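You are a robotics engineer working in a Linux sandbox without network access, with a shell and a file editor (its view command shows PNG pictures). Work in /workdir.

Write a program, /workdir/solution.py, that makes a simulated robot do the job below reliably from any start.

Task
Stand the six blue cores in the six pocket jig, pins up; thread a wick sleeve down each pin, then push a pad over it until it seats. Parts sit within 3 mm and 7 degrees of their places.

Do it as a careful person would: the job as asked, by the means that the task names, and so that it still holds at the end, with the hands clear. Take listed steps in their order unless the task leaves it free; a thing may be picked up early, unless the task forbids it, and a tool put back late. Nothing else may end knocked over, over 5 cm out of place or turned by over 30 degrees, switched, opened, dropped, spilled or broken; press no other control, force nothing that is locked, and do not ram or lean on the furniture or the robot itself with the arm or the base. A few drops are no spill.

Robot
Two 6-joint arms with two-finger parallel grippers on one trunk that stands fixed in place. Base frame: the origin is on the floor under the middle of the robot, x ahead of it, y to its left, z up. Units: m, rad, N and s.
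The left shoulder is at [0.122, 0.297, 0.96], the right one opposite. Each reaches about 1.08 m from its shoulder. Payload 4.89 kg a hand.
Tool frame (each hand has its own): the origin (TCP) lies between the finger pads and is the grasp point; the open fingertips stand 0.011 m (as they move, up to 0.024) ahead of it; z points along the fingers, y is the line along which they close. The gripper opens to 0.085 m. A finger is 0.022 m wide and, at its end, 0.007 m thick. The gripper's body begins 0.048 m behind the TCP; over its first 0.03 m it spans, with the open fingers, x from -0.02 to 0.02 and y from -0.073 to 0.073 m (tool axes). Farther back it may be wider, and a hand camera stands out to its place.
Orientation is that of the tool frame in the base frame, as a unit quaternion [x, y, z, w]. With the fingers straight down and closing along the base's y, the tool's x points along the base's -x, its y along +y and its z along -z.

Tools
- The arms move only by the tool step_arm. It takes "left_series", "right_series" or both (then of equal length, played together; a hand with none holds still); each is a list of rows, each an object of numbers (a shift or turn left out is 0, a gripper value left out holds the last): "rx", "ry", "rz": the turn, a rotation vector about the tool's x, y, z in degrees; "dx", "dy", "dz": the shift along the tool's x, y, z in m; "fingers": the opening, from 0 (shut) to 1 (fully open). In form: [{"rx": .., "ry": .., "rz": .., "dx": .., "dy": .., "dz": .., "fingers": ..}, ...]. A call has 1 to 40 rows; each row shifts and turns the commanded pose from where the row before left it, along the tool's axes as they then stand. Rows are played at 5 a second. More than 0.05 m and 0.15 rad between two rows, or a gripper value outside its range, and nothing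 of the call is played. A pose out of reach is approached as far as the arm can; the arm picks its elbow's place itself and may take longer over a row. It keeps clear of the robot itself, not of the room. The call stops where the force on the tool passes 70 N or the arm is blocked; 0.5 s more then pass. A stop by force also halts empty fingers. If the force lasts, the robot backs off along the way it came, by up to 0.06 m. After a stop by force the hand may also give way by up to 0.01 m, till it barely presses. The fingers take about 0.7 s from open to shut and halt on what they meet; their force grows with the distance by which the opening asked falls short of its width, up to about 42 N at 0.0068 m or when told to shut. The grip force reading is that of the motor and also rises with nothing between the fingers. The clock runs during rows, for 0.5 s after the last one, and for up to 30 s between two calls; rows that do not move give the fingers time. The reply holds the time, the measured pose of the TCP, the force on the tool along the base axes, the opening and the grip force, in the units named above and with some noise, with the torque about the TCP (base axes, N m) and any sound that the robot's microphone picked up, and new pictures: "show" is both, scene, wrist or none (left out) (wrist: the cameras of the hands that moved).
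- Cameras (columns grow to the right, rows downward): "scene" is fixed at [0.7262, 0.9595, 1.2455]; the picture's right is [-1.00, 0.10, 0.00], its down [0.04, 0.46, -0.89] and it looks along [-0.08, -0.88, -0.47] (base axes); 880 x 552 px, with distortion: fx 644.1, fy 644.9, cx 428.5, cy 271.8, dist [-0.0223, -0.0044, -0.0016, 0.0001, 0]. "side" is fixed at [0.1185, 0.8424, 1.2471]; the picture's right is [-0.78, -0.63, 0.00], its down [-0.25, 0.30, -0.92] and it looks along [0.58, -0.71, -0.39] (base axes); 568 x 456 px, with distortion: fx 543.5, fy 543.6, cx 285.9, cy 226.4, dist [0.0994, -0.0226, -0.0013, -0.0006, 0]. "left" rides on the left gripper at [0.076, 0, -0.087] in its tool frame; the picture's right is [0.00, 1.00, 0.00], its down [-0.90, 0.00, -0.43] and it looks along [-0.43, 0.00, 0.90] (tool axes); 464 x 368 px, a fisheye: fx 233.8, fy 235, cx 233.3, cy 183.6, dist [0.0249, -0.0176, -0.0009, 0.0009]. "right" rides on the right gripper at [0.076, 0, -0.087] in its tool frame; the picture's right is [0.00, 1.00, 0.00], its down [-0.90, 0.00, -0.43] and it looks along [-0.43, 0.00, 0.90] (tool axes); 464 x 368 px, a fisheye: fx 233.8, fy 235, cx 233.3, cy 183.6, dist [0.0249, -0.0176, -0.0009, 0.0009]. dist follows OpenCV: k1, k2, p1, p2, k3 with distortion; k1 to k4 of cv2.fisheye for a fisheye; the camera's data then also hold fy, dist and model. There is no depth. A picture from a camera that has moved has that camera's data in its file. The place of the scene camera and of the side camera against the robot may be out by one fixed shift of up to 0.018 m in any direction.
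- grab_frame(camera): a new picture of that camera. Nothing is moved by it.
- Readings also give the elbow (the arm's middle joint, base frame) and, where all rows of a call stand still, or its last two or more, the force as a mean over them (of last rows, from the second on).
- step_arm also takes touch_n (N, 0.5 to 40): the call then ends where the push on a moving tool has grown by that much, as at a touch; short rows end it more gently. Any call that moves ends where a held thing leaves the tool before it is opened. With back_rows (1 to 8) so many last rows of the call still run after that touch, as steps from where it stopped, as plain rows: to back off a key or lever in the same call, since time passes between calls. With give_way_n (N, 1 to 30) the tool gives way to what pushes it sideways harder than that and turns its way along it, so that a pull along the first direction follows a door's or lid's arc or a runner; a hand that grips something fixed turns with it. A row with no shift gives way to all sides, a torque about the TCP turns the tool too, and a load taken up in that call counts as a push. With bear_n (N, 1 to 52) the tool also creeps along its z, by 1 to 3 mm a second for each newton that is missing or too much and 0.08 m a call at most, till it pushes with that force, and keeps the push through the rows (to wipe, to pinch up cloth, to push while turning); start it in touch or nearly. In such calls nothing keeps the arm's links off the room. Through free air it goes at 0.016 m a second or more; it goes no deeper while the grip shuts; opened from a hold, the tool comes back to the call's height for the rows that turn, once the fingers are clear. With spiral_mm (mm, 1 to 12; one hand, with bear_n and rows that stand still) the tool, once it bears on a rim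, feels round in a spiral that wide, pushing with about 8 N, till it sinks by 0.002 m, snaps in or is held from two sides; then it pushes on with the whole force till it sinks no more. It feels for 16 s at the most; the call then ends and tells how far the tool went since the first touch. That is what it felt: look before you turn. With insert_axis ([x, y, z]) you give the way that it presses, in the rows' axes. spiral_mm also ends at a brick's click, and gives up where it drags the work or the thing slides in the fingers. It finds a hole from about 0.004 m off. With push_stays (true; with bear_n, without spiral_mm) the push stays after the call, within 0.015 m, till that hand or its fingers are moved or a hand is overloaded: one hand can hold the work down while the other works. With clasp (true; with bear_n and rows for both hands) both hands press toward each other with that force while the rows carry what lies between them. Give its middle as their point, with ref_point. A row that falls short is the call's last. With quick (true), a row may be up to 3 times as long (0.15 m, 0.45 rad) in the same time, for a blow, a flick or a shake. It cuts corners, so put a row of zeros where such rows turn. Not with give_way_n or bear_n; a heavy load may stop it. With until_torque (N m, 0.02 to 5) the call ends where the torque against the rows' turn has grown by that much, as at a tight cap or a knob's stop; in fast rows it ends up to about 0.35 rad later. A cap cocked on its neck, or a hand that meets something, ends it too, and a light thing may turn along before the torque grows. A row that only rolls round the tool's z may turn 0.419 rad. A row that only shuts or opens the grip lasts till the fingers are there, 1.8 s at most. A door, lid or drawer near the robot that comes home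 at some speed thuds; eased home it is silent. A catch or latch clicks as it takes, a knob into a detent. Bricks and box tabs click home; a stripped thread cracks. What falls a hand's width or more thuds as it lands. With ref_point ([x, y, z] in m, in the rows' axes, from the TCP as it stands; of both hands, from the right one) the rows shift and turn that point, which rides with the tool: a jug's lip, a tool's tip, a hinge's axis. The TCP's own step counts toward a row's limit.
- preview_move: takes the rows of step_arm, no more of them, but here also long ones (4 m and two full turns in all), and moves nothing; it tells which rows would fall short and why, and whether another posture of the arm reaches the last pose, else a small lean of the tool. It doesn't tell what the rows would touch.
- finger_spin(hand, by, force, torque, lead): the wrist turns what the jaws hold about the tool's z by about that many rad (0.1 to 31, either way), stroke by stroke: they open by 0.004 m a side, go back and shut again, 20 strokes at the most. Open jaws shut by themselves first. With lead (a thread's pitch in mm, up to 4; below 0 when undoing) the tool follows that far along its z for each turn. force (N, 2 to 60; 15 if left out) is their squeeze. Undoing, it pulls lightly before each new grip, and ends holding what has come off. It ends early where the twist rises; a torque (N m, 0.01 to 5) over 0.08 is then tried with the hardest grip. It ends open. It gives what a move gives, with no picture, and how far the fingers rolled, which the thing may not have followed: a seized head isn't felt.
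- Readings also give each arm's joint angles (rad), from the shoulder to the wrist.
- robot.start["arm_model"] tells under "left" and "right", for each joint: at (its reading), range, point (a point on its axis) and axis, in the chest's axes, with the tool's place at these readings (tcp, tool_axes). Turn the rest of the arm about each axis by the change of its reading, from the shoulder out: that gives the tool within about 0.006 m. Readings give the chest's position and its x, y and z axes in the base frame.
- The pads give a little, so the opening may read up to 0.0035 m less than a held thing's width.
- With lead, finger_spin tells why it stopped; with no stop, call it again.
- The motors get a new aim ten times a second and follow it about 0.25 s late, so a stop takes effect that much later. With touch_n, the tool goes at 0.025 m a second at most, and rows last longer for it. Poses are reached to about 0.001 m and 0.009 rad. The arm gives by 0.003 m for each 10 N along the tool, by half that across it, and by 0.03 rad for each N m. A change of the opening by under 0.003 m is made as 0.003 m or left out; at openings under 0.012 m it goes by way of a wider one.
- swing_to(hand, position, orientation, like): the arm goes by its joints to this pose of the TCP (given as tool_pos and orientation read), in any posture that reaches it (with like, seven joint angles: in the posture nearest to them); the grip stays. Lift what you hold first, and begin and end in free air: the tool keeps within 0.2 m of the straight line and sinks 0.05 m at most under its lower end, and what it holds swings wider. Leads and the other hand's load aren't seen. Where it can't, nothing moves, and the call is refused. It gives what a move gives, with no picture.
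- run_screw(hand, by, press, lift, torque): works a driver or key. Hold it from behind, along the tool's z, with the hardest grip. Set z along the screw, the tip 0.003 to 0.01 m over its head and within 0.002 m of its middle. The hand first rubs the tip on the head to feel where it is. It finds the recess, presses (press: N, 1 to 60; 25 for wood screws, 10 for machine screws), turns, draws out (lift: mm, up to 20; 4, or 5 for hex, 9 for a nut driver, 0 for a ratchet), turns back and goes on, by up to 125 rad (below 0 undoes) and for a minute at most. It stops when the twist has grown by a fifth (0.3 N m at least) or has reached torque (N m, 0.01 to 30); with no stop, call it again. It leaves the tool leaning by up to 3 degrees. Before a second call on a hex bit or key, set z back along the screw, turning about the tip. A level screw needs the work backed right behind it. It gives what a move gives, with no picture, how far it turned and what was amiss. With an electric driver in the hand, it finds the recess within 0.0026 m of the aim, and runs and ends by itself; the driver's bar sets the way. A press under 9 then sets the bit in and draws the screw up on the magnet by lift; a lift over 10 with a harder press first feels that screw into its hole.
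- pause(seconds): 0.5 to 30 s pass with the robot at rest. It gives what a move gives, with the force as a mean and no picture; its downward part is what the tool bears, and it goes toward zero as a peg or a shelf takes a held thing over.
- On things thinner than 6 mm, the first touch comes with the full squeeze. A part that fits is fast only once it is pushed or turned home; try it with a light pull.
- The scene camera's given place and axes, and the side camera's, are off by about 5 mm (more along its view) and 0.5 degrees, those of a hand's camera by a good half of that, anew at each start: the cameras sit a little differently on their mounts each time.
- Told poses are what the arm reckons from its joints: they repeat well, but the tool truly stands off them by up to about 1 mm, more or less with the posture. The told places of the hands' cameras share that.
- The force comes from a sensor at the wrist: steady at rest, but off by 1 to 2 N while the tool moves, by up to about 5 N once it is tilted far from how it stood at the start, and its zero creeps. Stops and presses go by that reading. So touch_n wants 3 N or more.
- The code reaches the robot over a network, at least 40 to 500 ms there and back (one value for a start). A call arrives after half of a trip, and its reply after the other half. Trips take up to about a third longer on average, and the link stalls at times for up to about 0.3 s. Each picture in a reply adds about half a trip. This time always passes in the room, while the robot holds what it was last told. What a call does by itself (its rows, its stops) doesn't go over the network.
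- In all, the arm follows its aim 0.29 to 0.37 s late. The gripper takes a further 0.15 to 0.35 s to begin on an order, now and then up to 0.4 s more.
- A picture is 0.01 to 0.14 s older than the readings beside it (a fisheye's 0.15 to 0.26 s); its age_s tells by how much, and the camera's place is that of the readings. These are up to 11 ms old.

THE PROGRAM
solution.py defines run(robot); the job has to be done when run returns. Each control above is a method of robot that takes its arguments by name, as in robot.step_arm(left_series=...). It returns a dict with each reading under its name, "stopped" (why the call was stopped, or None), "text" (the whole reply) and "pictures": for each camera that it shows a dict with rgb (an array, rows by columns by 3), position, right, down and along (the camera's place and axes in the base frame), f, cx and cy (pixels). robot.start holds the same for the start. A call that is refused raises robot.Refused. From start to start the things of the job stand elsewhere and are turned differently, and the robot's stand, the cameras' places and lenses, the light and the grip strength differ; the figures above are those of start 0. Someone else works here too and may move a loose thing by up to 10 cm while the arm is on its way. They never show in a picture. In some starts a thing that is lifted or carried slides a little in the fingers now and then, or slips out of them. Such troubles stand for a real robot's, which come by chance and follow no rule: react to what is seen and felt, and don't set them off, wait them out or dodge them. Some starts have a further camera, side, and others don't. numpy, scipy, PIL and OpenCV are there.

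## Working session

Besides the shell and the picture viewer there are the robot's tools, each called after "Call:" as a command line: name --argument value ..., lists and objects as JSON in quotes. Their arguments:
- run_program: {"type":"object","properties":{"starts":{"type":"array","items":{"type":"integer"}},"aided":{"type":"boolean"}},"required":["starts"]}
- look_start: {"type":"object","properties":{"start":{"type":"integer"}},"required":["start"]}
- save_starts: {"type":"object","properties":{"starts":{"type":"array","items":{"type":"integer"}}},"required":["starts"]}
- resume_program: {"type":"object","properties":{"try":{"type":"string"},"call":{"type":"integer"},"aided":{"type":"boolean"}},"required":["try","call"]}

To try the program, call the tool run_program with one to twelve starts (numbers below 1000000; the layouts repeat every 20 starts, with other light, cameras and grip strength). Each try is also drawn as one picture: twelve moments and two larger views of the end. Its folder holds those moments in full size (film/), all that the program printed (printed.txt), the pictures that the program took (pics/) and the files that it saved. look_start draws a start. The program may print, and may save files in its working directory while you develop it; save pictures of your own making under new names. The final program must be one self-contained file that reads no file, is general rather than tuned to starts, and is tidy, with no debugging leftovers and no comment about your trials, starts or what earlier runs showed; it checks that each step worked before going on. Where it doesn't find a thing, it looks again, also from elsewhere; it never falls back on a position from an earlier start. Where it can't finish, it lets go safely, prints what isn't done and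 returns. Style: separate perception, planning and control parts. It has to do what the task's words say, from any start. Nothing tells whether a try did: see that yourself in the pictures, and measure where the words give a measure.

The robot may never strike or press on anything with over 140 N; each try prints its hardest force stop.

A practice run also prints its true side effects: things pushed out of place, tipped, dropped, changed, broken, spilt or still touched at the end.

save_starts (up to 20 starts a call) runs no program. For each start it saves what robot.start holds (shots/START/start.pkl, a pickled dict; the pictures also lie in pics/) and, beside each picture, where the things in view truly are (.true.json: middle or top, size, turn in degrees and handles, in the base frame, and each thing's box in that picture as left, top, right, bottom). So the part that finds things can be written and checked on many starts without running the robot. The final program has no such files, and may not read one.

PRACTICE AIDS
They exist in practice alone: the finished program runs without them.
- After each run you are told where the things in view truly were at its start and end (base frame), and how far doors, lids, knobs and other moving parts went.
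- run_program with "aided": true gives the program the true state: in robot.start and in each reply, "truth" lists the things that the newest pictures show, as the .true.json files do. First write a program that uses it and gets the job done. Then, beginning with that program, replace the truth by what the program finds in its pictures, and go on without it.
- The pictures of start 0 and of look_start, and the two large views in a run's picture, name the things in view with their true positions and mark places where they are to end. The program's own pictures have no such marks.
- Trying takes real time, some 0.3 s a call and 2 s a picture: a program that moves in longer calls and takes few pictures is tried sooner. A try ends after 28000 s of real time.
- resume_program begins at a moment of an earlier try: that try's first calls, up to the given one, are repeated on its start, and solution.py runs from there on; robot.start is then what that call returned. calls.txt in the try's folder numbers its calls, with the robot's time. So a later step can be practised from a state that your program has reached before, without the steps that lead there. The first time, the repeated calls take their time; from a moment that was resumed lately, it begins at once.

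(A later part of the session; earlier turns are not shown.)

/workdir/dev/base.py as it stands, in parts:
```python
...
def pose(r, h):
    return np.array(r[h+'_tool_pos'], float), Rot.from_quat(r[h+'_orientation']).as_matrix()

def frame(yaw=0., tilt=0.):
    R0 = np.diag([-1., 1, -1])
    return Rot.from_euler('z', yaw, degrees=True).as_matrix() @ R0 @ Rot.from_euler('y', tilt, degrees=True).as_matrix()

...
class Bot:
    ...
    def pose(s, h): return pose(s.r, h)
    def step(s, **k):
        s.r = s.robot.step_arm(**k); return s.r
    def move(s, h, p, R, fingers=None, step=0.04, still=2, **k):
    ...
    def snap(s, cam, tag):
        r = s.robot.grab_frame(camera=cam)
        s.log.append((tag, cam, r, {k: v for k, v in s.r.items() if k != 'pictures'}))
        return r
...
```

View /workdir/runs/002_start0/film.png

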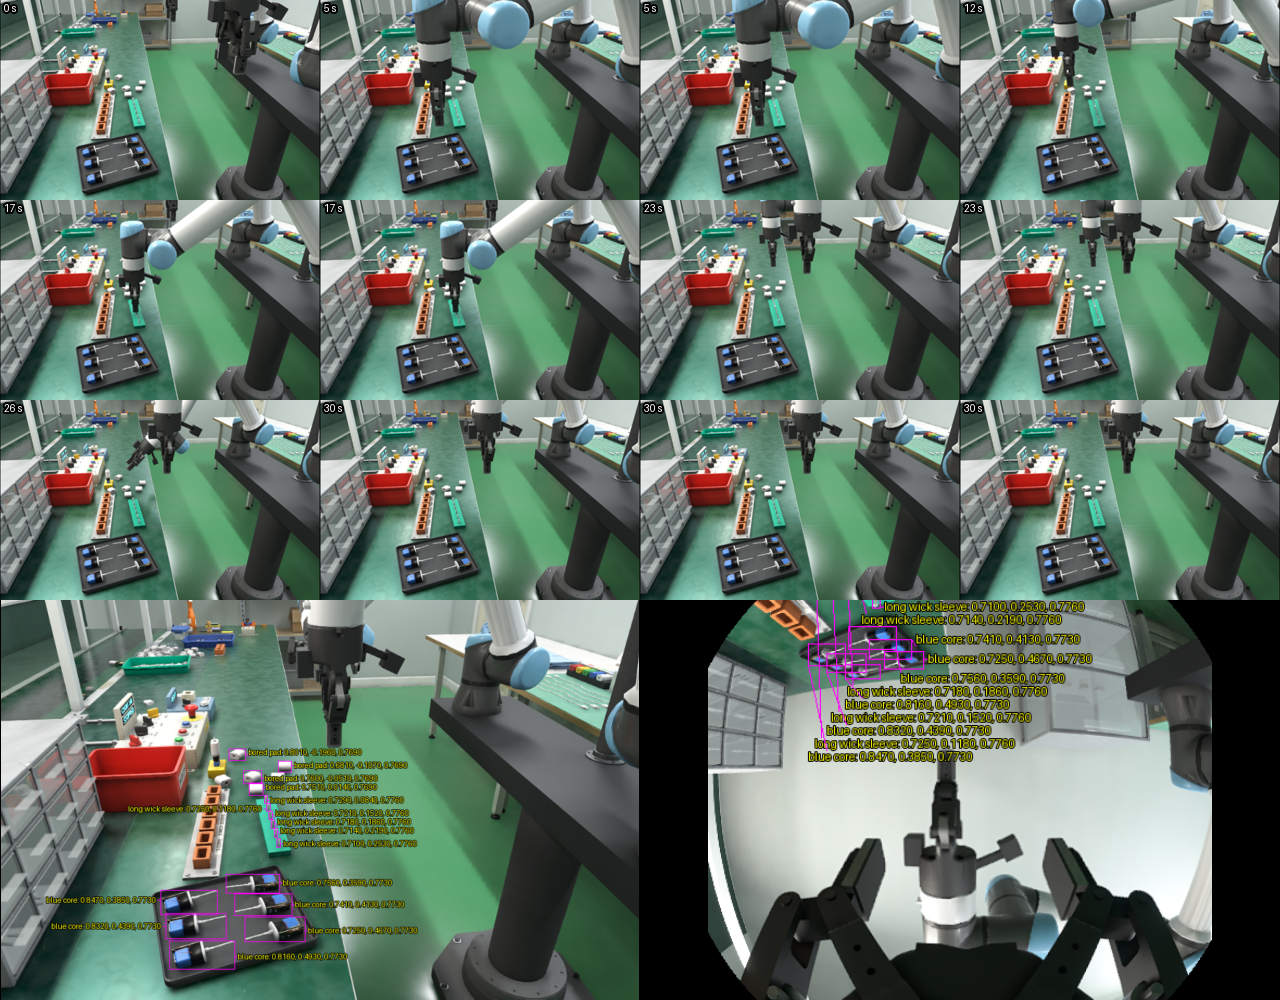

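```bash
cd /workdir; cat > dev/mont.py <<'E'
import sys,cv2,numpy as np
def mont(ims,out,cols=2,s=2,labels=None):
    ims=[cv2.resize(i,None,fx=s,fy=s,interpolation=cv2.INTER_CUBIC) if s!=1 else i.copy() for i in ims]
    h=max(i.shape[0] for i in ims);w=max(i.shape[1] for i in ims)
    rows=(len(ims)+cols-1)//cols
    M=np.zeros((rows*h,cols*w,3),np.uint8)
    for k,i in enumerate(ims):
        M[k//cols*h:k//cols*h+i.shape[0],k%cols*w:k%cols*w+i.shape[1]]=i
        if labels: cv2.putText(M,str(labels[k]),(k%cols*w+3,k//cols*h+14),0,0.45,(0,255,255),1)
    cv2.imwrite(out,M)
if __name__=='__main__':
    mont([cv2.imread(f) for f in sys.argv[4:]],sys.argv[1],int(sys.argv[2]),float(sys.argv[3]),[f.split('/')[-1] for f in sys.argv[4:]])
E
P=runs/002_start0/pics; python3 dev/mont.py pics/a.png 2 2 $P/002_left.png $P/007_left.png $P/011_left.png $P/013_left.png;  python3 dev/mont.py pics/b.png 2 2 $P/015_left.png $P/018_left.png $P/023_right.png $P/025_right.png
```

```text
(no output)
```

View /workdir/pics/a.png

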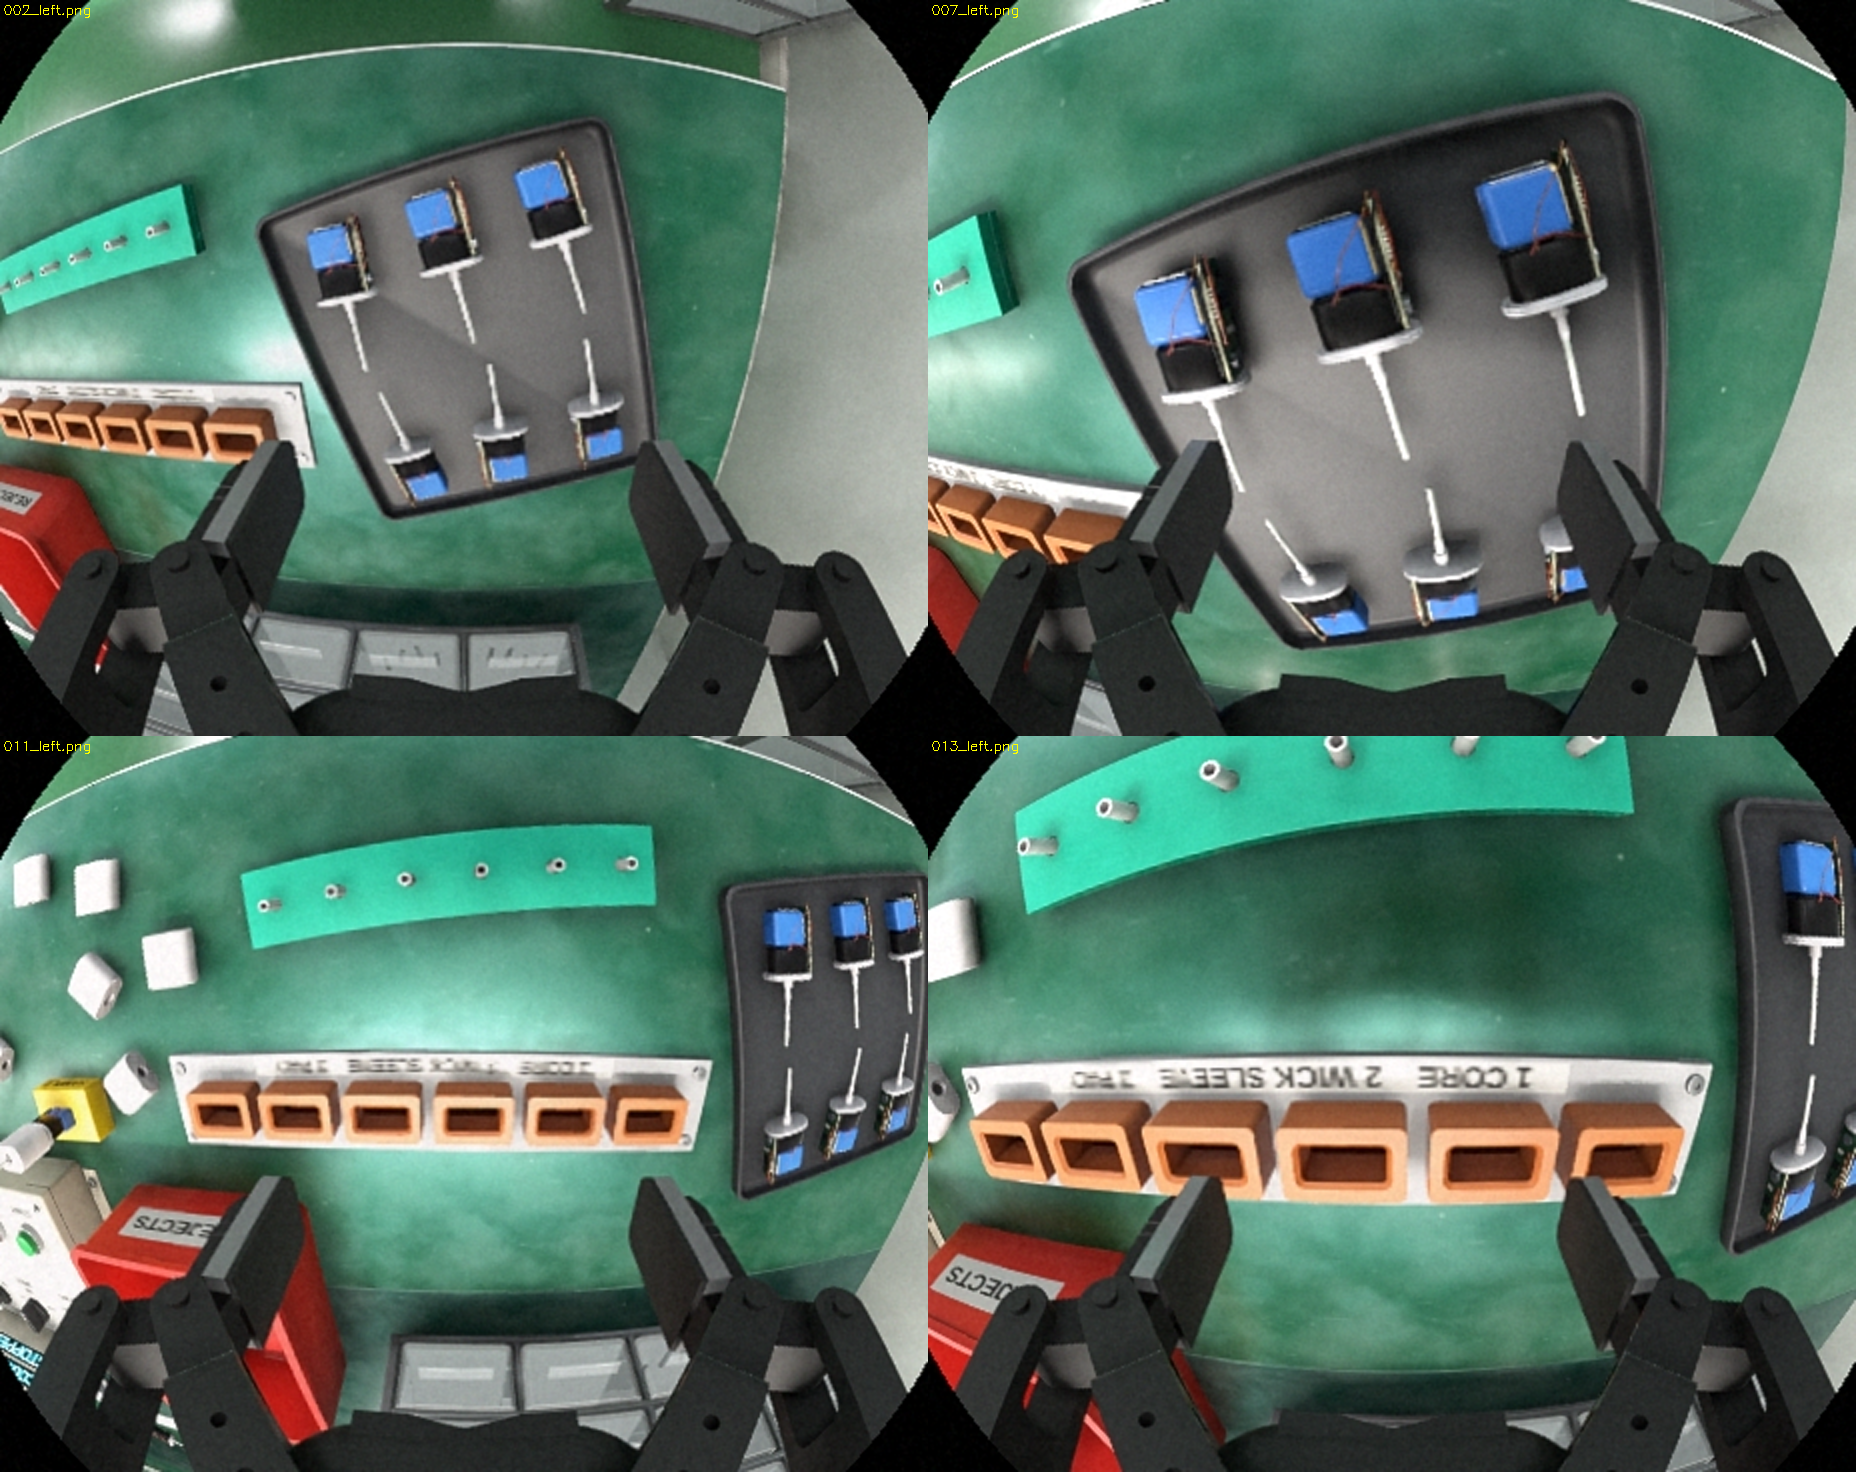

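View /workdir/pics/b.png

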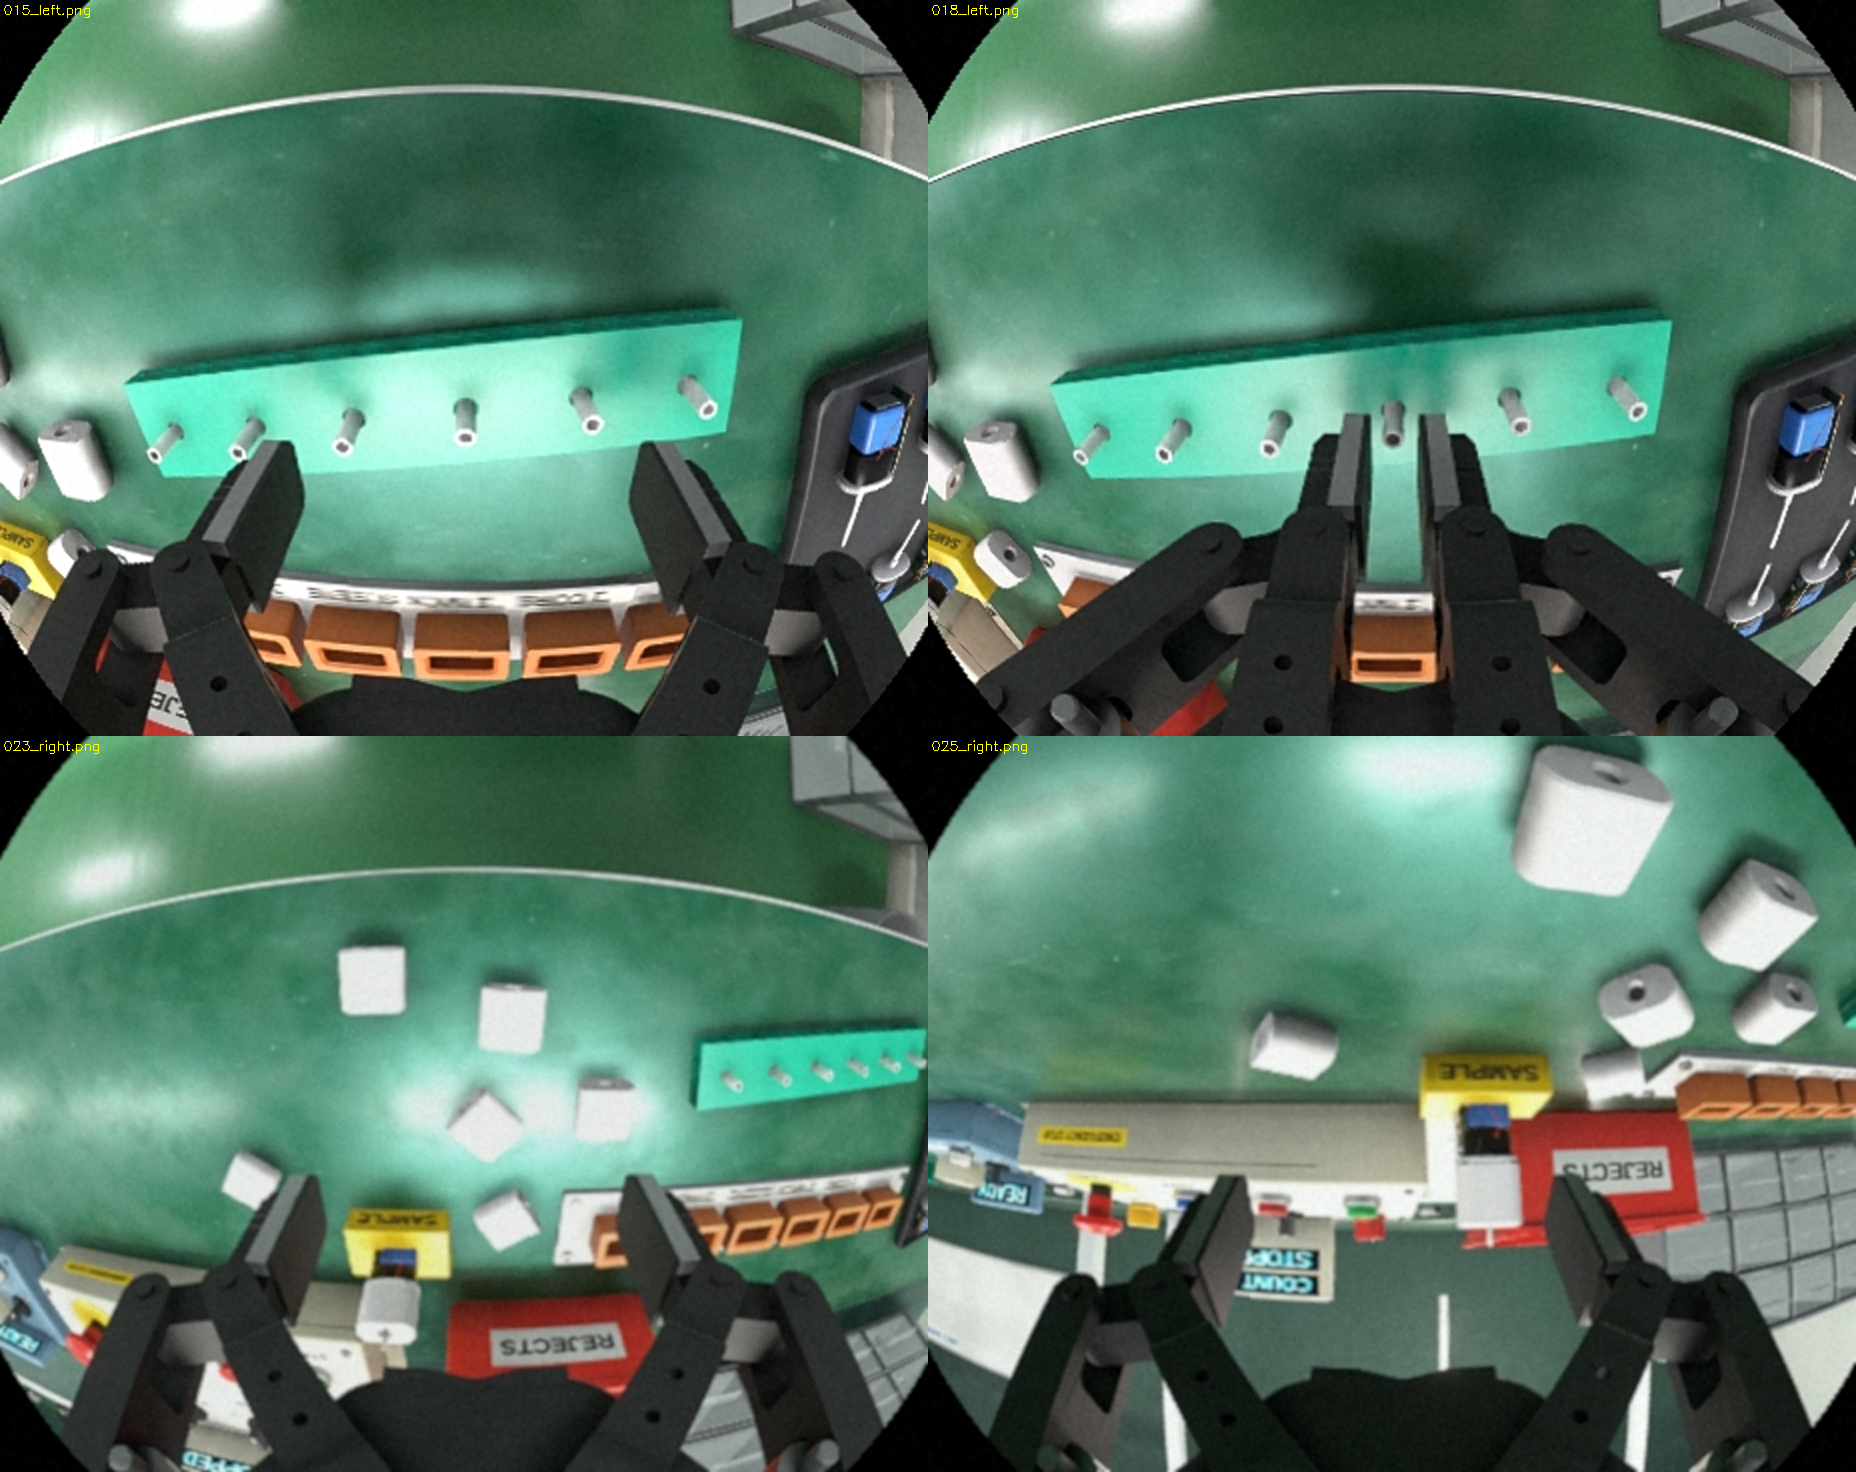

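```bash
cd /workdir; cat > solution.py <<'E'
import sys, os, time
sys.path.insert(0, '/workdir/dev')
from base import *
def run(robot):
    b = Bot(robot)
    P=np.array([0.76, 0.2, 0.92]); R=frame(0,0)
    b.move('left', P, R)
    def rep(tag):
        q,Q=b.pose('left')
        print(tag,b.r['time'],np.round((q-P)*1000,2),np.round(np.degrees(Rot.from_matrix(Q@R.T).as_rotvec()), 2),b.r['left_joint angles'],b.r.get('left_mean force'))
    rep('a')
    for i in range(3):
        b.r=robot.pause(seconds=0.5); rep('pause')
    for i in range(3):
        b.step(left_series=[{}]); rep('zero')
    for i in range(6):
        b.step(left_series=[{'dy':0.0002}]); rep('dy.2')
    for i in range(6):
        b.step(left_series=[{'dy':-0.0002}]); rep('-dy.2')
    for i in range(6):
        b.step(left_series=[{'dx':0.0002}]); rep('dx.2')
    for i in range(6):
        b.step(left_series=[{'dx':-0.0002}]); rep('-dx.2')
    for i in range(3):
        b.step(left_series=[{'dz':0.01}]); rep('dz10')
        b.r=robot.pause(seconds=0.5); rep('pause')
    for i in range(3):
        b.step(left_series=[{'dz':-0.01}]); rep('-dz10')
        b.r=robot.pause(seconds=0.5); rep('pause')
    for i in range(3):
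        b.step(left_series=[{'dx':0.04},{'dy':0.04},{'dx':-0.04},{'dy':-0.04},{},{},{}]); rep('loop')
    r=b.snap('left','x'); p=r['pictures']['left']; print({k:v for k,v in p.items() if k!='rgb'})
    r=b.step(left_series=[{}],show='wrist'); rep('show'); print({k:v for k,v in r['pictures']['left'].items() if k!='rgb'})
    print(robot.preview_move(left_series=[{'dx':-0.3}])['text'])
E
```

```text
(no output)
```

Call:
run_program --starts '[0]'

```text
start 0: the program ran to its end; ended at 51 s after 49 calls; force stops 0; side effects: none; picture: runs/003_start0/film.png
truly, at the start (base frame, m): blue core middle [0.725, 0.467, 0.773], turned 110.0 degrees; long wick sleeve middle [0.71, 0.253, 0.776], turned -83.0 degrees; blue core middle [0.741, 0.413, 0.773], turned 106.0 degrees; long wick sleeve middle [0.714, 0.219, 0.776], turned -83.0 degrees; blue core middle [0.756, 0.359, 0.773], turned 100.0 degrees; long wick sleeve middle [0.718, 0.186, 0.776], turned -83.0 degrees; blue core middle [0.816, 0.493, 0.773], turned -75.0 degrees; long wick sleeve middle [0.721, 0.152, 0.776], turned -83.0 degrees; blue core middle [0.832, 0.439, 0.773], turned -80.0 degrees; long wick sleeve middle [0.725, 0.118, 0.776], turned -83.0 degrees; blue core middle [0.847, 0.385, 0.773], turned -72.0 degrees; long wick sleeve middle [0.729, 0.084, 0.776], turned -83.0 degrees; bored pad middle [0.751, 0.014, 0.769], turned -89.0 degrees; bored pad middle [0.681, -0.107, 0.769], turned -91.0 degrees; bored pad middle [0.76, -0.051, 0.769], turned 137.0 degrees; bored pad middle [0.801, -0.196, 0.769], turned 148.0 degrees
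truly, at the end (base frame, m): blue core middle [0.725, 0.467, 0.773], turned 110.0 degrees; long wick sleeve middle [0.71, 0.253, 0.776], turned -83.0 degrees; blue core middle [0.741, 0.413, 0.773], turned 106.0 degrees; long wick sleeve middle [0.714, 0.219, 0.776], turned -83.0 degrees; blue core middle [0.756, 0.359, 0.773], turned 100.0 degrees; long wick sleeve middle [0.718, 0.186, 0.776], turned -83.0 degrees; blue core middle [0.816, 0.493, 0.773], turned -75.0 degrees; long wick sleeve middle [0.721, 0.152, 0.776], turned -83.0 degrees; blue core middle [0.832, 0.439, 0.773], turned -80.0 degrees; long wick sleeve middle [0.725, 0.118, 0.776], turned -83.0 degrees; blue core middle [0.847, 0.385, 0.773], turned -72.0 degrees; long wick sleeve middle [0.729, 0.084, 0.776], turned -83.0 degrees; bored pad middle [0.751, 0.014, 0.769], turned -89.0 degrees; bored pad middle [0.681, -0.107, 0.769], turned -91.0 degrees; bored pad middle [0.76, -0.051, 0.769], turned 137.0 degrees; bored pad middle [0.801, -0.196, 0.769], turned 148.0 degrees
119] None
pause 33.5 [-0.1  0.4 -9.4] [ 0.11  0.   -0.23] [0.12, 0.651, 0.0, 1.302, 1.953, 1.573, 0.119] [-0.32, -0.1, 0.22]
dz10 34.4 [ -0.1   0.3 -19.9] [ 0.11  0.   -0.23] [0.12, 0.66, 0.0, 1.312, 1.974, 1.573, 0.119] None
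pause 35.5 [ -0.1   0.3 -19.6] [ 0.11  0.   -0.23] [0.12, 0.66, 0.0, 1.312, 1.974, 1.573, 0.119] [-0.21, -0.14, 0.2]
dz10 36.4 [  0.    0.4 -29.8] [ 0.11 -0.11 -0.23] [0.12, 0.67, 0.0, 1.325, 1.995, 1.573, 0.119] None
pause 37.5 [ -0.1   0.4 -29.9] [ 0.11  0.   -0.23] [0.12, 0.67, 0.0, 1.325, 1.995, 1.573, 0.119] [-0.24, 0.07, 0.21]
-dz10 38.4 [  0.    0.2 -19.9] [ 0.11  0.   -0.23] [0.12, 0.66, 0.0, 1.314, 1.974, 1.573, 0.119] None
pause 39.5 [  0.1   0.2 -19.8] [ 0.11  0.   -0.23] [0.12, 0.66, 0.0, 1.314, 1.974, 1.573, 0.119] [-0.07, -0.28, -0.37]
-dz10 40.4 [ -0.2   0.3 -10. ] [ 0.11 -0.11 -0.23] [0.12, 0.651, 0.0, 1.302, 1.955, 1.573, 0.119] None
pause 41.5 [ -0.2   0.3 -10.3] [ 0.11  0.   -0.23] [0.12, 0.651, 0.0, 1.302, 1.955, 1.573, 0.119] [-0.3, 0.03, -0.51]
-dz10 42.4 [-0.3  0.6 -0.1] [ 0.11 -0.11 -0.23] [0.12, 0.642, 0.0, 1.29, 1.932, 1.573, 0.119] None
pause 43.5 [-0.3  0.6 -0.1] [ 0.11  0.   -0.23] [0.12, 0.642, 0.0, 1.29, 1.932, 1.573, 0.119] [-0.16, 0.05, -0.39]
loop 45.6 [ 0.3 -0.4 -0.3] [ 0.11  0.   -0.23] [0.122, 0.644, 0.0, 1.288, 1.932, 1.573, 0.119] [-0.13, -0.07, -0.17]
loop 47.7 [ 0.2  0.  -0.2] [ 0.11  0.   -0.23] [0.12, 0.642, 0.0, 1.288, 1.932, 1.573, 0.119] [-0.13, -0.17, -0.13]
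loop 49.8 [ 0.2 -0.4 -0.3] [ 0.11  0.   -0.23] [0.122, 0.642, 0.0, 1.288, 1.932, 1.573, 0.119] [-0.09, -0.23, -0.04]
{'position': array([0.6841, 0.1996, 1.0071]), 'right': array([0.0049, 1.    , 0.0027]), 'down': array([ 0.9021, -0.0056,  0.4316]), 'along': array([ 4.317e-01,  3.000e-04, -9.021e-01]), 'f': 233.8, 'cx': 233.3, 'cy': 183.6, 'fy': 235.0, 'dist': array([ 0.0249, -0.0176, -0.0009,  0.0009]), 'model': 'fisheye', 'age_s': 0.187}
show 50.9 [ 0.1 -0.3 -0.2] [ 0.11  0.   -0.23] [0.122, 0.642, 0.0, 1.288, 1.932, 1.573, 0.119] [-0.27, 0.27, -0.13]
{'position': array([0.684 , 0.1997, 1.0072]), 'right': array([0.0048, 1.    , 0.0027]), 'down': array([ 0.9021, -0.0056,  0.4317]), 'along': array([ 4.317e-01,  2.000e-04, -9.021e-01]), 'f': 233.8, 'cx': 233.3, 'cy': 183.6, 'fy': 235.0, 'dist': array([ 0.0249, -0.0176, -0.0009,  0.0009]), 'model': 'fisheye', 'age_s': 0.184}
left hand would fall short: row 1 (row 1: joint 3 at its end (1 is at the shoulder); short by 0.125 m and 0.0 rad; no clear posture reaches the last pose from here)
```

```bash
cd /workdir; head -36 runs/003_start0/printed.txt | cut -c1-130
```

```text
left t 3.3 err [ 0.   0.1 -0.5] [ 0.11  0.   -0.23] None [-0.2, 0.1, -0.1] 0.0851
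a 3.3 [ 0.   0.1 -0.5] [ 0.11  0.   -0.23] [0.122, 0.642, 0.0, 1.29, 1.932, 1.573, 0.119] [0.4, -0.31, -0.2]
pause 4.4 [-0.1  0.3 -0.4] [ 0.11  0.   -0.23] [0.12, 0.642, 0.0, 1.29, 1.932, 1.573, 0.119] [-0.29, 0.25, -0.03]
pause 5.5 [-0.1  0.3 -0.4] [ 0.11  0.   -0.23] [0.12, 0.642, 0.0, 1.29, 1.932, 1.573, 0.119] [-0.38, 0.23, -0.04]
pause 6.5 [-0.1  0.3 -0.4] [ 0.11  0.   -0.23] [0.12, 0.642, 0.0, 1.29, 1.932, 1.573, 0.119] [-0.4, 0.23, -0.03]
zero 7.5 [-0.1  0.3 -0.4] [ 0.11  0.   -0.23] [0.12, 0.642, 0.0, 1.29, 1.932, 1.573, 0.117] [-0.38, 0.26, 0.0]
zero 8.4 [-0.1  0.3 -0.4] [ 0.11  0.   -0.23] [0.12, 0.642, 0.0, 1.29, 1.932, 1.573, 0.119] [-0.38, 0.32, -0.02]
zero 9.3 [-0.1  0.3 -0.4] [ 0.11  0.   -0.23] [0.12, 0.642, 0.0, 1.29, 1.932, 1.573, 0.119] [-0.4, 0.26, 0.01]
dy.2 10.2 [-0.1  0.3 -0.4] [ 0.11  0.   -0.23] [0.12, 0.642, 0.0, 1.29, 1.932, 1.573, 0.117] None
dy.2 11.2 [-0.1  0.3 -0.4] [ 0.11  0.   -0.23] [0.12, 0.642, 0.0, 1.29, 1.932, 1.573, 0.119] None
dy.2 12.1 [-0.1  0.3 -0.4] [ 0.11  0.   -0.23] [0.12, 0.642, 0.0, 1.29, 1.932, 1.573, 0.119] None
dy.2 13.0 [-0.1  1.3 -0.5] [ 0.11  0.   -0.23] [0.12, 0.642, 0.0, 1.29, 1.934, 1.573, 0.117] None
dy.2 13.9 [-0.2  1.2 -0.5] [ 0.11  0.   -0.23] [0.12, 0.642, 0.0, 1.29, 1.934, 1.573, 0.117] None
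dy.2 14.8 [-0.2  1.2 -0.5] [ 0.11  0.   -0.23] [0.12, 0.642, 0.0, 1.29, 1.934, 1.573, 0.117] None
-dy.2 15.8 [-0.2  1.2 -0.5] [ 0.11  0.   -0.23] [0.12, 0.642, 0.0, 1.29, 1.934, 1.573, 0.117] None
-dy.2 16.7 [-0.2  1.2 -0.5] [ 0.11  0.   -0.23] [0.12, 0.642, 0.0, 1.29, 1.934, 1.573, 0.117] None
-dy.2 17.6 [-0.2  1.2 -0.5] [ 0.11  0.   -0.23] [0.12, 0.642, 0.0, 1.29, 1.934, 1.573, 0.117] None
-dy.2 18.5 [-0.2  1.2 -0.5] [ 0.11  0.   -0.23] [0.12, 0.642, 0.0, 1.29, 1.934, 1.573, 0.117] None
-dy.2 19.4 [ 0.1  0.3 -0.5] [ 0.11  0.   -0.23] [0.12, 0.642, 0.0, 1.29, 1.932, 1.573, 0.119] None
-dy.2 20.4 [ 0.2  0.3 -0.5] [ 0.11  0.   -0.23] [0.12, 0.642, 0.0, 1.29, 1.932, 1.573, 0.119] None
dx.2 21.3 [ 0.2  0.3 -0.5] [ 0.11  0.   -0.23] [0.12, 0.642, 0.0, 1.29, 1.932, 1.573, 0.119] None
dx.2 22.2 [ 0.2  0.3 -0.5] [ 0.11  0.   -0.23] [0.12, 0.642, 0.0, 1.29, 1.932, 1.573, 0.119] None
dx.2 23.1 [ 0.2  0.3 -0.5] [ 0.11  0.   -0.23] [0.12, 0.642, 0.0, 1.29, 1.932, 1.573, 0.119] None
dx.2 24.1 [-1.   0.4 -0.4] [ 0.11  0.   -0.23] [0.12, 0.641, 0.0, 1.293, 1.934, 1.573, 0.119] None
dx.2 25.0 [-1.   0.4 -0.3] [ 0.11  0.   -0.23] [0.12, 0.641, 0.0, 1.293, 1.934, 1.573, 0.119] None
dx.2 25.9 [-1.   0.4 -0.4] [ 0.11  0.   -0.23] [0.12, 0.641, 0.0, 1.293, 1.934, 1.573, 0.119] None
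-dx.2 26.8 [-1.   0.4 -0.4] [ 0.11  0.   -0.23] [0.12, 0.641, 0.0, 1.293, 1.934, 1.573, 0.119] None
-dx.2 27.8 [-1.   0.4 -0.4] [ 0.11  0.   -0.23] [0.12, 0.641, 0.0, 1.293, 1.934, 1.573, 0.119] None
-dx.2 28.7 [-1.   0.4 -0.4] [ 0.11  0.   -0.23] [0.12, 0.641, 0.0, 1.293, 1.934, 1.573, 0.119] None
-dx.2 29.6 [-0.1  0.3 -0.5] [ 0.11  0.   -0.23] [0.12, 0.642, 0.0, 1.29, 1.932, 1.573, 0.119] None
-dx.2 30.5 [-0.2  0.3 -0.3] [ 0.11  0.   -0.23] [0.12, 0.642, 0.0, 1.29, 1.932, 1.573, 0.119] None
-dx.2 31.4 [-0.2  0.3 -0.3] [ 0.11  0.   -0.23] [0.12, 0.642, 0.0, 1.29, 1.932, 1.573, 0.119] None
dz10 32.4 [-0.2  0.4 -9.5] [ 0.11  0.   -0.23] [0.12, 0.651, 0.0, 1.302, 1.951, 1.573, 0.119] None
pause 33.5 [-0.1  0.4 -9.4] [ 0.11  0.   -0.23] [0.12, 0.651, 0.0, 1.302, 1.953, 1.573, 0.119] [-0.32, -0.1, 0.22]
dz10 34.4 [ -0.1   0.3 -19.9] [ 0.11  0.   -0.23] [0.12, 0.66, 0.0, 1.312, 1.974, 1.573, 0.119] None
pause 35.5 [ -0.1   0.3 -19.6] [ 0.11  0.   -0.23] [0.12, 0.66, 0.0, 1.312, 1.974, 1.573, 0.119] [-0.21, -0.14, 0.2]
```

```bash
cd /workdir; cat > solution.py <<'E'
import sys, os, time
sys.path.insert(0, '/workdir/dev')
from base import *
def run(robot):
    b = Bot(robot)
    P=np.array([0.76, 0.2, 0.92]); R=frame(0,0)
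    b.move('left', P, R)
    def rep(tag):
        q,Q=b.pose('left')
        print(tag,b.r['time'],np.round((q-P)*1000,2),np.round(np.degrees(Rot.from_matrix(Q@R.T).as_rotvec()), 2),b.r['left_joint angles'])
    rep('a')
    for i in range(14):
        b.step(left_series=[{'dy':-0.004},{},{'dy':0.00415},{},{}]); rep('back-y %.2f'%(0.15*(i+1)))
    for i in range(14):
        b.step(left_series=[{'dz':-0.004},{},{'dz':0.004,'dy':-0.00015},{},{}]); rep('up-y %.2f'%(2.1-0.15*(i+1)))
    for i in range(14):
        b.step(left_series=[{'dx':-0.004},{},{'dx':0.00415},{},{}]); rep('back-x %.2f'%(-0.15*(i+1)))
    for i in range(25):
        b.step(left_series=[{'dy':0.00015}]); rep('y %.2f'%(0.15*(i+1)))
    for i in range(25):
        b.step(left_series=[{'dx':-0.00015}]); rep('x %.2f'%(-2.1+0.15*(i+1)))
E
```

```text
(no output)
```

Call:
run_program --starts '[0]' --aided true

```text
start 0: the program ran to its end; ended at 122 s after 93 calls; force stops 0; side effects: none; picture: runs/004_start0/film.png
truly, at the start (base frame, m): blue core middle [0.725, 0.467, 0.773], turned 110.0 degrees; long wick sleeve middle [0.71, 0.253, 0.776], turned -83.0 degrees; blue core middle [0.741, 0.413, 0.773], turned 106.0 degrees; long wick sleeve middle [0.714, 0.219, 0.776], turned -83.0 degrees; blue core middle [0.756, 0.359, 0.773], turned 100.0 degrees; long wick sleeve middle [0.718, 0.186, 0.776], turned -83.0 degrees; blue core middle [0.816, 0.493, 0.773], turned -75.0 degrees; long wick sleeve middle [0.721, 0.152, 0.776], turned -83.0 degrees; blue core middle [0.832, 0.439, 0.773], turned -80.0 degrees; long wick sleeve middle [0.725, 0.118, 0.776], turned -83.0 degrees; blue core middle [0.847, 0.385, 0.773], turned -72.0 degrees; long wick sleeve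 middle [0.729, 0.084, 0.776], turned -83.0 degrees; bored pad middle [0.751, 0.014, 0.769], turned -89.0 degrees; bored pad middle [0.681, -0.107, 0.769], turned -91.0 degrees; bored pad middle [0.76, -0.051, 0.769], turned 137.0 degrees; bored pad middle [0.801, -0.196, 0.769], turned 148.0 degrees
truly, at the end (base frame, m): blue core middle [0.725, 0.467, 0.773], turned 110.0 degrees; long wick sleeve middle [0.71, 0.253, 0.776], turned -83.0 degrees; blue core middle [0.741, 0.413, 0.773], turned 106.0 degrees; long wick sleeve middle [0.714, 0.219, 0.776], turned -83.0 degrees; blue core middle [0.756, 0.359, 0.773], turned 100.0 degrees; long wick sleeve middle [0.718, 0.186, 0.776], turned -83.0 degrees; blue core middle [0.816, 0.493, 0.773], turned -75.0 degrees; long wick sleeve middle [0.721, 0.152, 0.776], turned -83.0 degrees; blue core middle [0.832, 0.439, 0.773], turned -80.0 degrees; long wick sleeve middle [0.725, 0.118, 0.776], turned -83.0 degrees; blue core middle [0.847, 0.385, 0.773], turned -72.0 degrees; long wick sleeve middle [0.729, 0.084, 0.776], turned -83.0 degrees; bored pad middle [0.751, 0.014, 0.769], turned -89.0 degrees; bored pad middle [0.681, -0.107, 0.769], turned -91.0 degrees; bored pad middle [0.76, -0.051, 0.769], turned 137.0 degrees; bored pad middle [0.801, -0.196, 0.769], turned 148.0 degrees
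0.634, 0.0, 1.304, 1.937, 1.573, 0.112]
x -1.95 99.7 [-2.5  4.4  0.1] [ 0.11  0.   -0.23] [0.115, 0.634, 0.0, 1.304, 1.937, 1.573, 0.112]
x -1.80 100.6 [-2.5  4.4  0.1] [ 0.11  0.   -0.23] [0.115, 0.634, 0.0, 1.304, 1.937, 1.573, 0.112]
x -1.65 101.5 [-2.5  4.4  0.1] [ 0.11  0.   -0.23] [0.115, 0.634, 0.0, 1.304, 1.937, 1.573, 0.112]
x -1.50 102.4 [-2.5  4.4  0.1] [ 0.11  0.   -0.23] [0.115, 0.634, 0.0, 1.304, 1.937, 1.573, 0.112]
x -1.35 103.3 [-2.5  4.4  0.1] [ 0.11  0.   -0.23] [0.115, 0.634, 0.0, 1.304, 1.937, 1.573, 0.112]
x -1.20 104.2 [-2.5  4.4  0.1] [ 0.11  0.   -0.23] [0.115, 0.634, 0.0, 1.304, 1.937, 1.573, 0.112]
x -1.05 105.2 [-2.5  4.4  0.1] [ 0.11  0.   -0.23] [0.115, 0.634, 0.0, 1.304, 1.937, 1.573, 0.112]
x -0.90 106.1 [-2.5  4.4  0.1] [ 0.11  0.   -0.23] [0.115, 0.634, 0.0, 1.304, 1.937, 1.573, 0.112]
x -0.75 107.0 [-1.4  4.6  0. ] [ 0.11  0.   -0.23] [0.115, 0.637, 0.0, 1.299, 1.936, 1.573, 0.112]
x -0.60 108.0 [-1.5  4.6 -0.2] [ 0.11  0.   -0.23] [0.115, 0.637, 0.0, 1.3, 1.936, 1.573, 0.112]
x -0.45 108.9 [-1.5  4.6 -0.1] [ 0.11  0.   -0.23] [0.115, 0.637, 0.0, 1.299, 1.936, 1.573, 0.112]
x -0.30 109.8 [-1.5  4.6 -0.1] [ 0.11  0.   -0.23] [0.115, 0.637, 0.0, 1.299, 1.936, 1.573, 0.112]
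x -0.15 110.7 [-1.5  4.6 -0.1] [ 0.11  0.   -0.23] [0.115, 0.637, 0.0, 1.299, 1.936, 1.573, 0.112]
x 0.00 111.6 [-1.5  4.6 -0.1] [ 0.11  0.   -0.23] [0.115, 0.637, 0.0, 1.299, 1.936, 1.573, 0.112]
x 0.15 112.6 [-1.5  4.6 -0.1] [ 0.11  0.   -0.23] [0.115, 0.637, 0.0, 1.299, 1.936, 1.573, 0.112]
x 0.30 113.5 [-1.5  4.6 -0.1] [ 0.11  0.   -0.23] [0.115, 0.637, 0.0, 1.299, 1.936, 1.573, 0.112]
x 0.45 114.6 [-1.5  4.6 -0.1] [ 0.11  0.   -0.23] [0.115, 0.637, 0.0, 1.299, 1.936, 1.573, 0.112]
x 0.60 115.6 [-1.5  4.6 -0.1] [ 0.11  0.   -0.23] [0.115, 0.637, 0.0, 1.299, 1.936, 1.573, 0.112]
x 0.75 116.5 [-0.3  4.5  0.3] [ 0.11  0.   -0.23] [0.115, 0.639, 0.0, 1.295, 1.934, 1.573, 0.112]
x 0.90 117.4 [-0.3  4.5  0.1] [ 0.11  0.   -0.23] [0.115, 0.639, 0.0, 1.295, 1.934, 1.573, 0.112]
x 1.05 118.4 [-0.3  4.5  0.2] [ 0.11  0.   -0.23] [0.115, 0.639, 0.0, 1.295, 1.934, 1.573, 0.112]
x 1.20 119.4 [-0.3  4.5  0.2] [ 0.11  0.   -0.23] [0.115, 0.639, 0.0, 1.295, 1.934, 1.573, 0.112]
x 1.35 120.3 [-0.3  4.5  0.2] [ 0.11  0.   -0.23] [0.115, 0.639, 0.0, 1.295, 1.934, 1.573, 0.112]
x 1.50 121.2 [-0.3  4.5  0.2] [ 0.11  0.   -0.23] [0.115, 0.639, 0.0, 1.295, 1.934, 1.573, 0.112]
x 1.65 122.1 [-0.3  4.5  0.2] [ 0.11  0.   -0.23] [0.115, 0.639, 0.0, 1.295, 1.934, 1.573, 0.112]
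```

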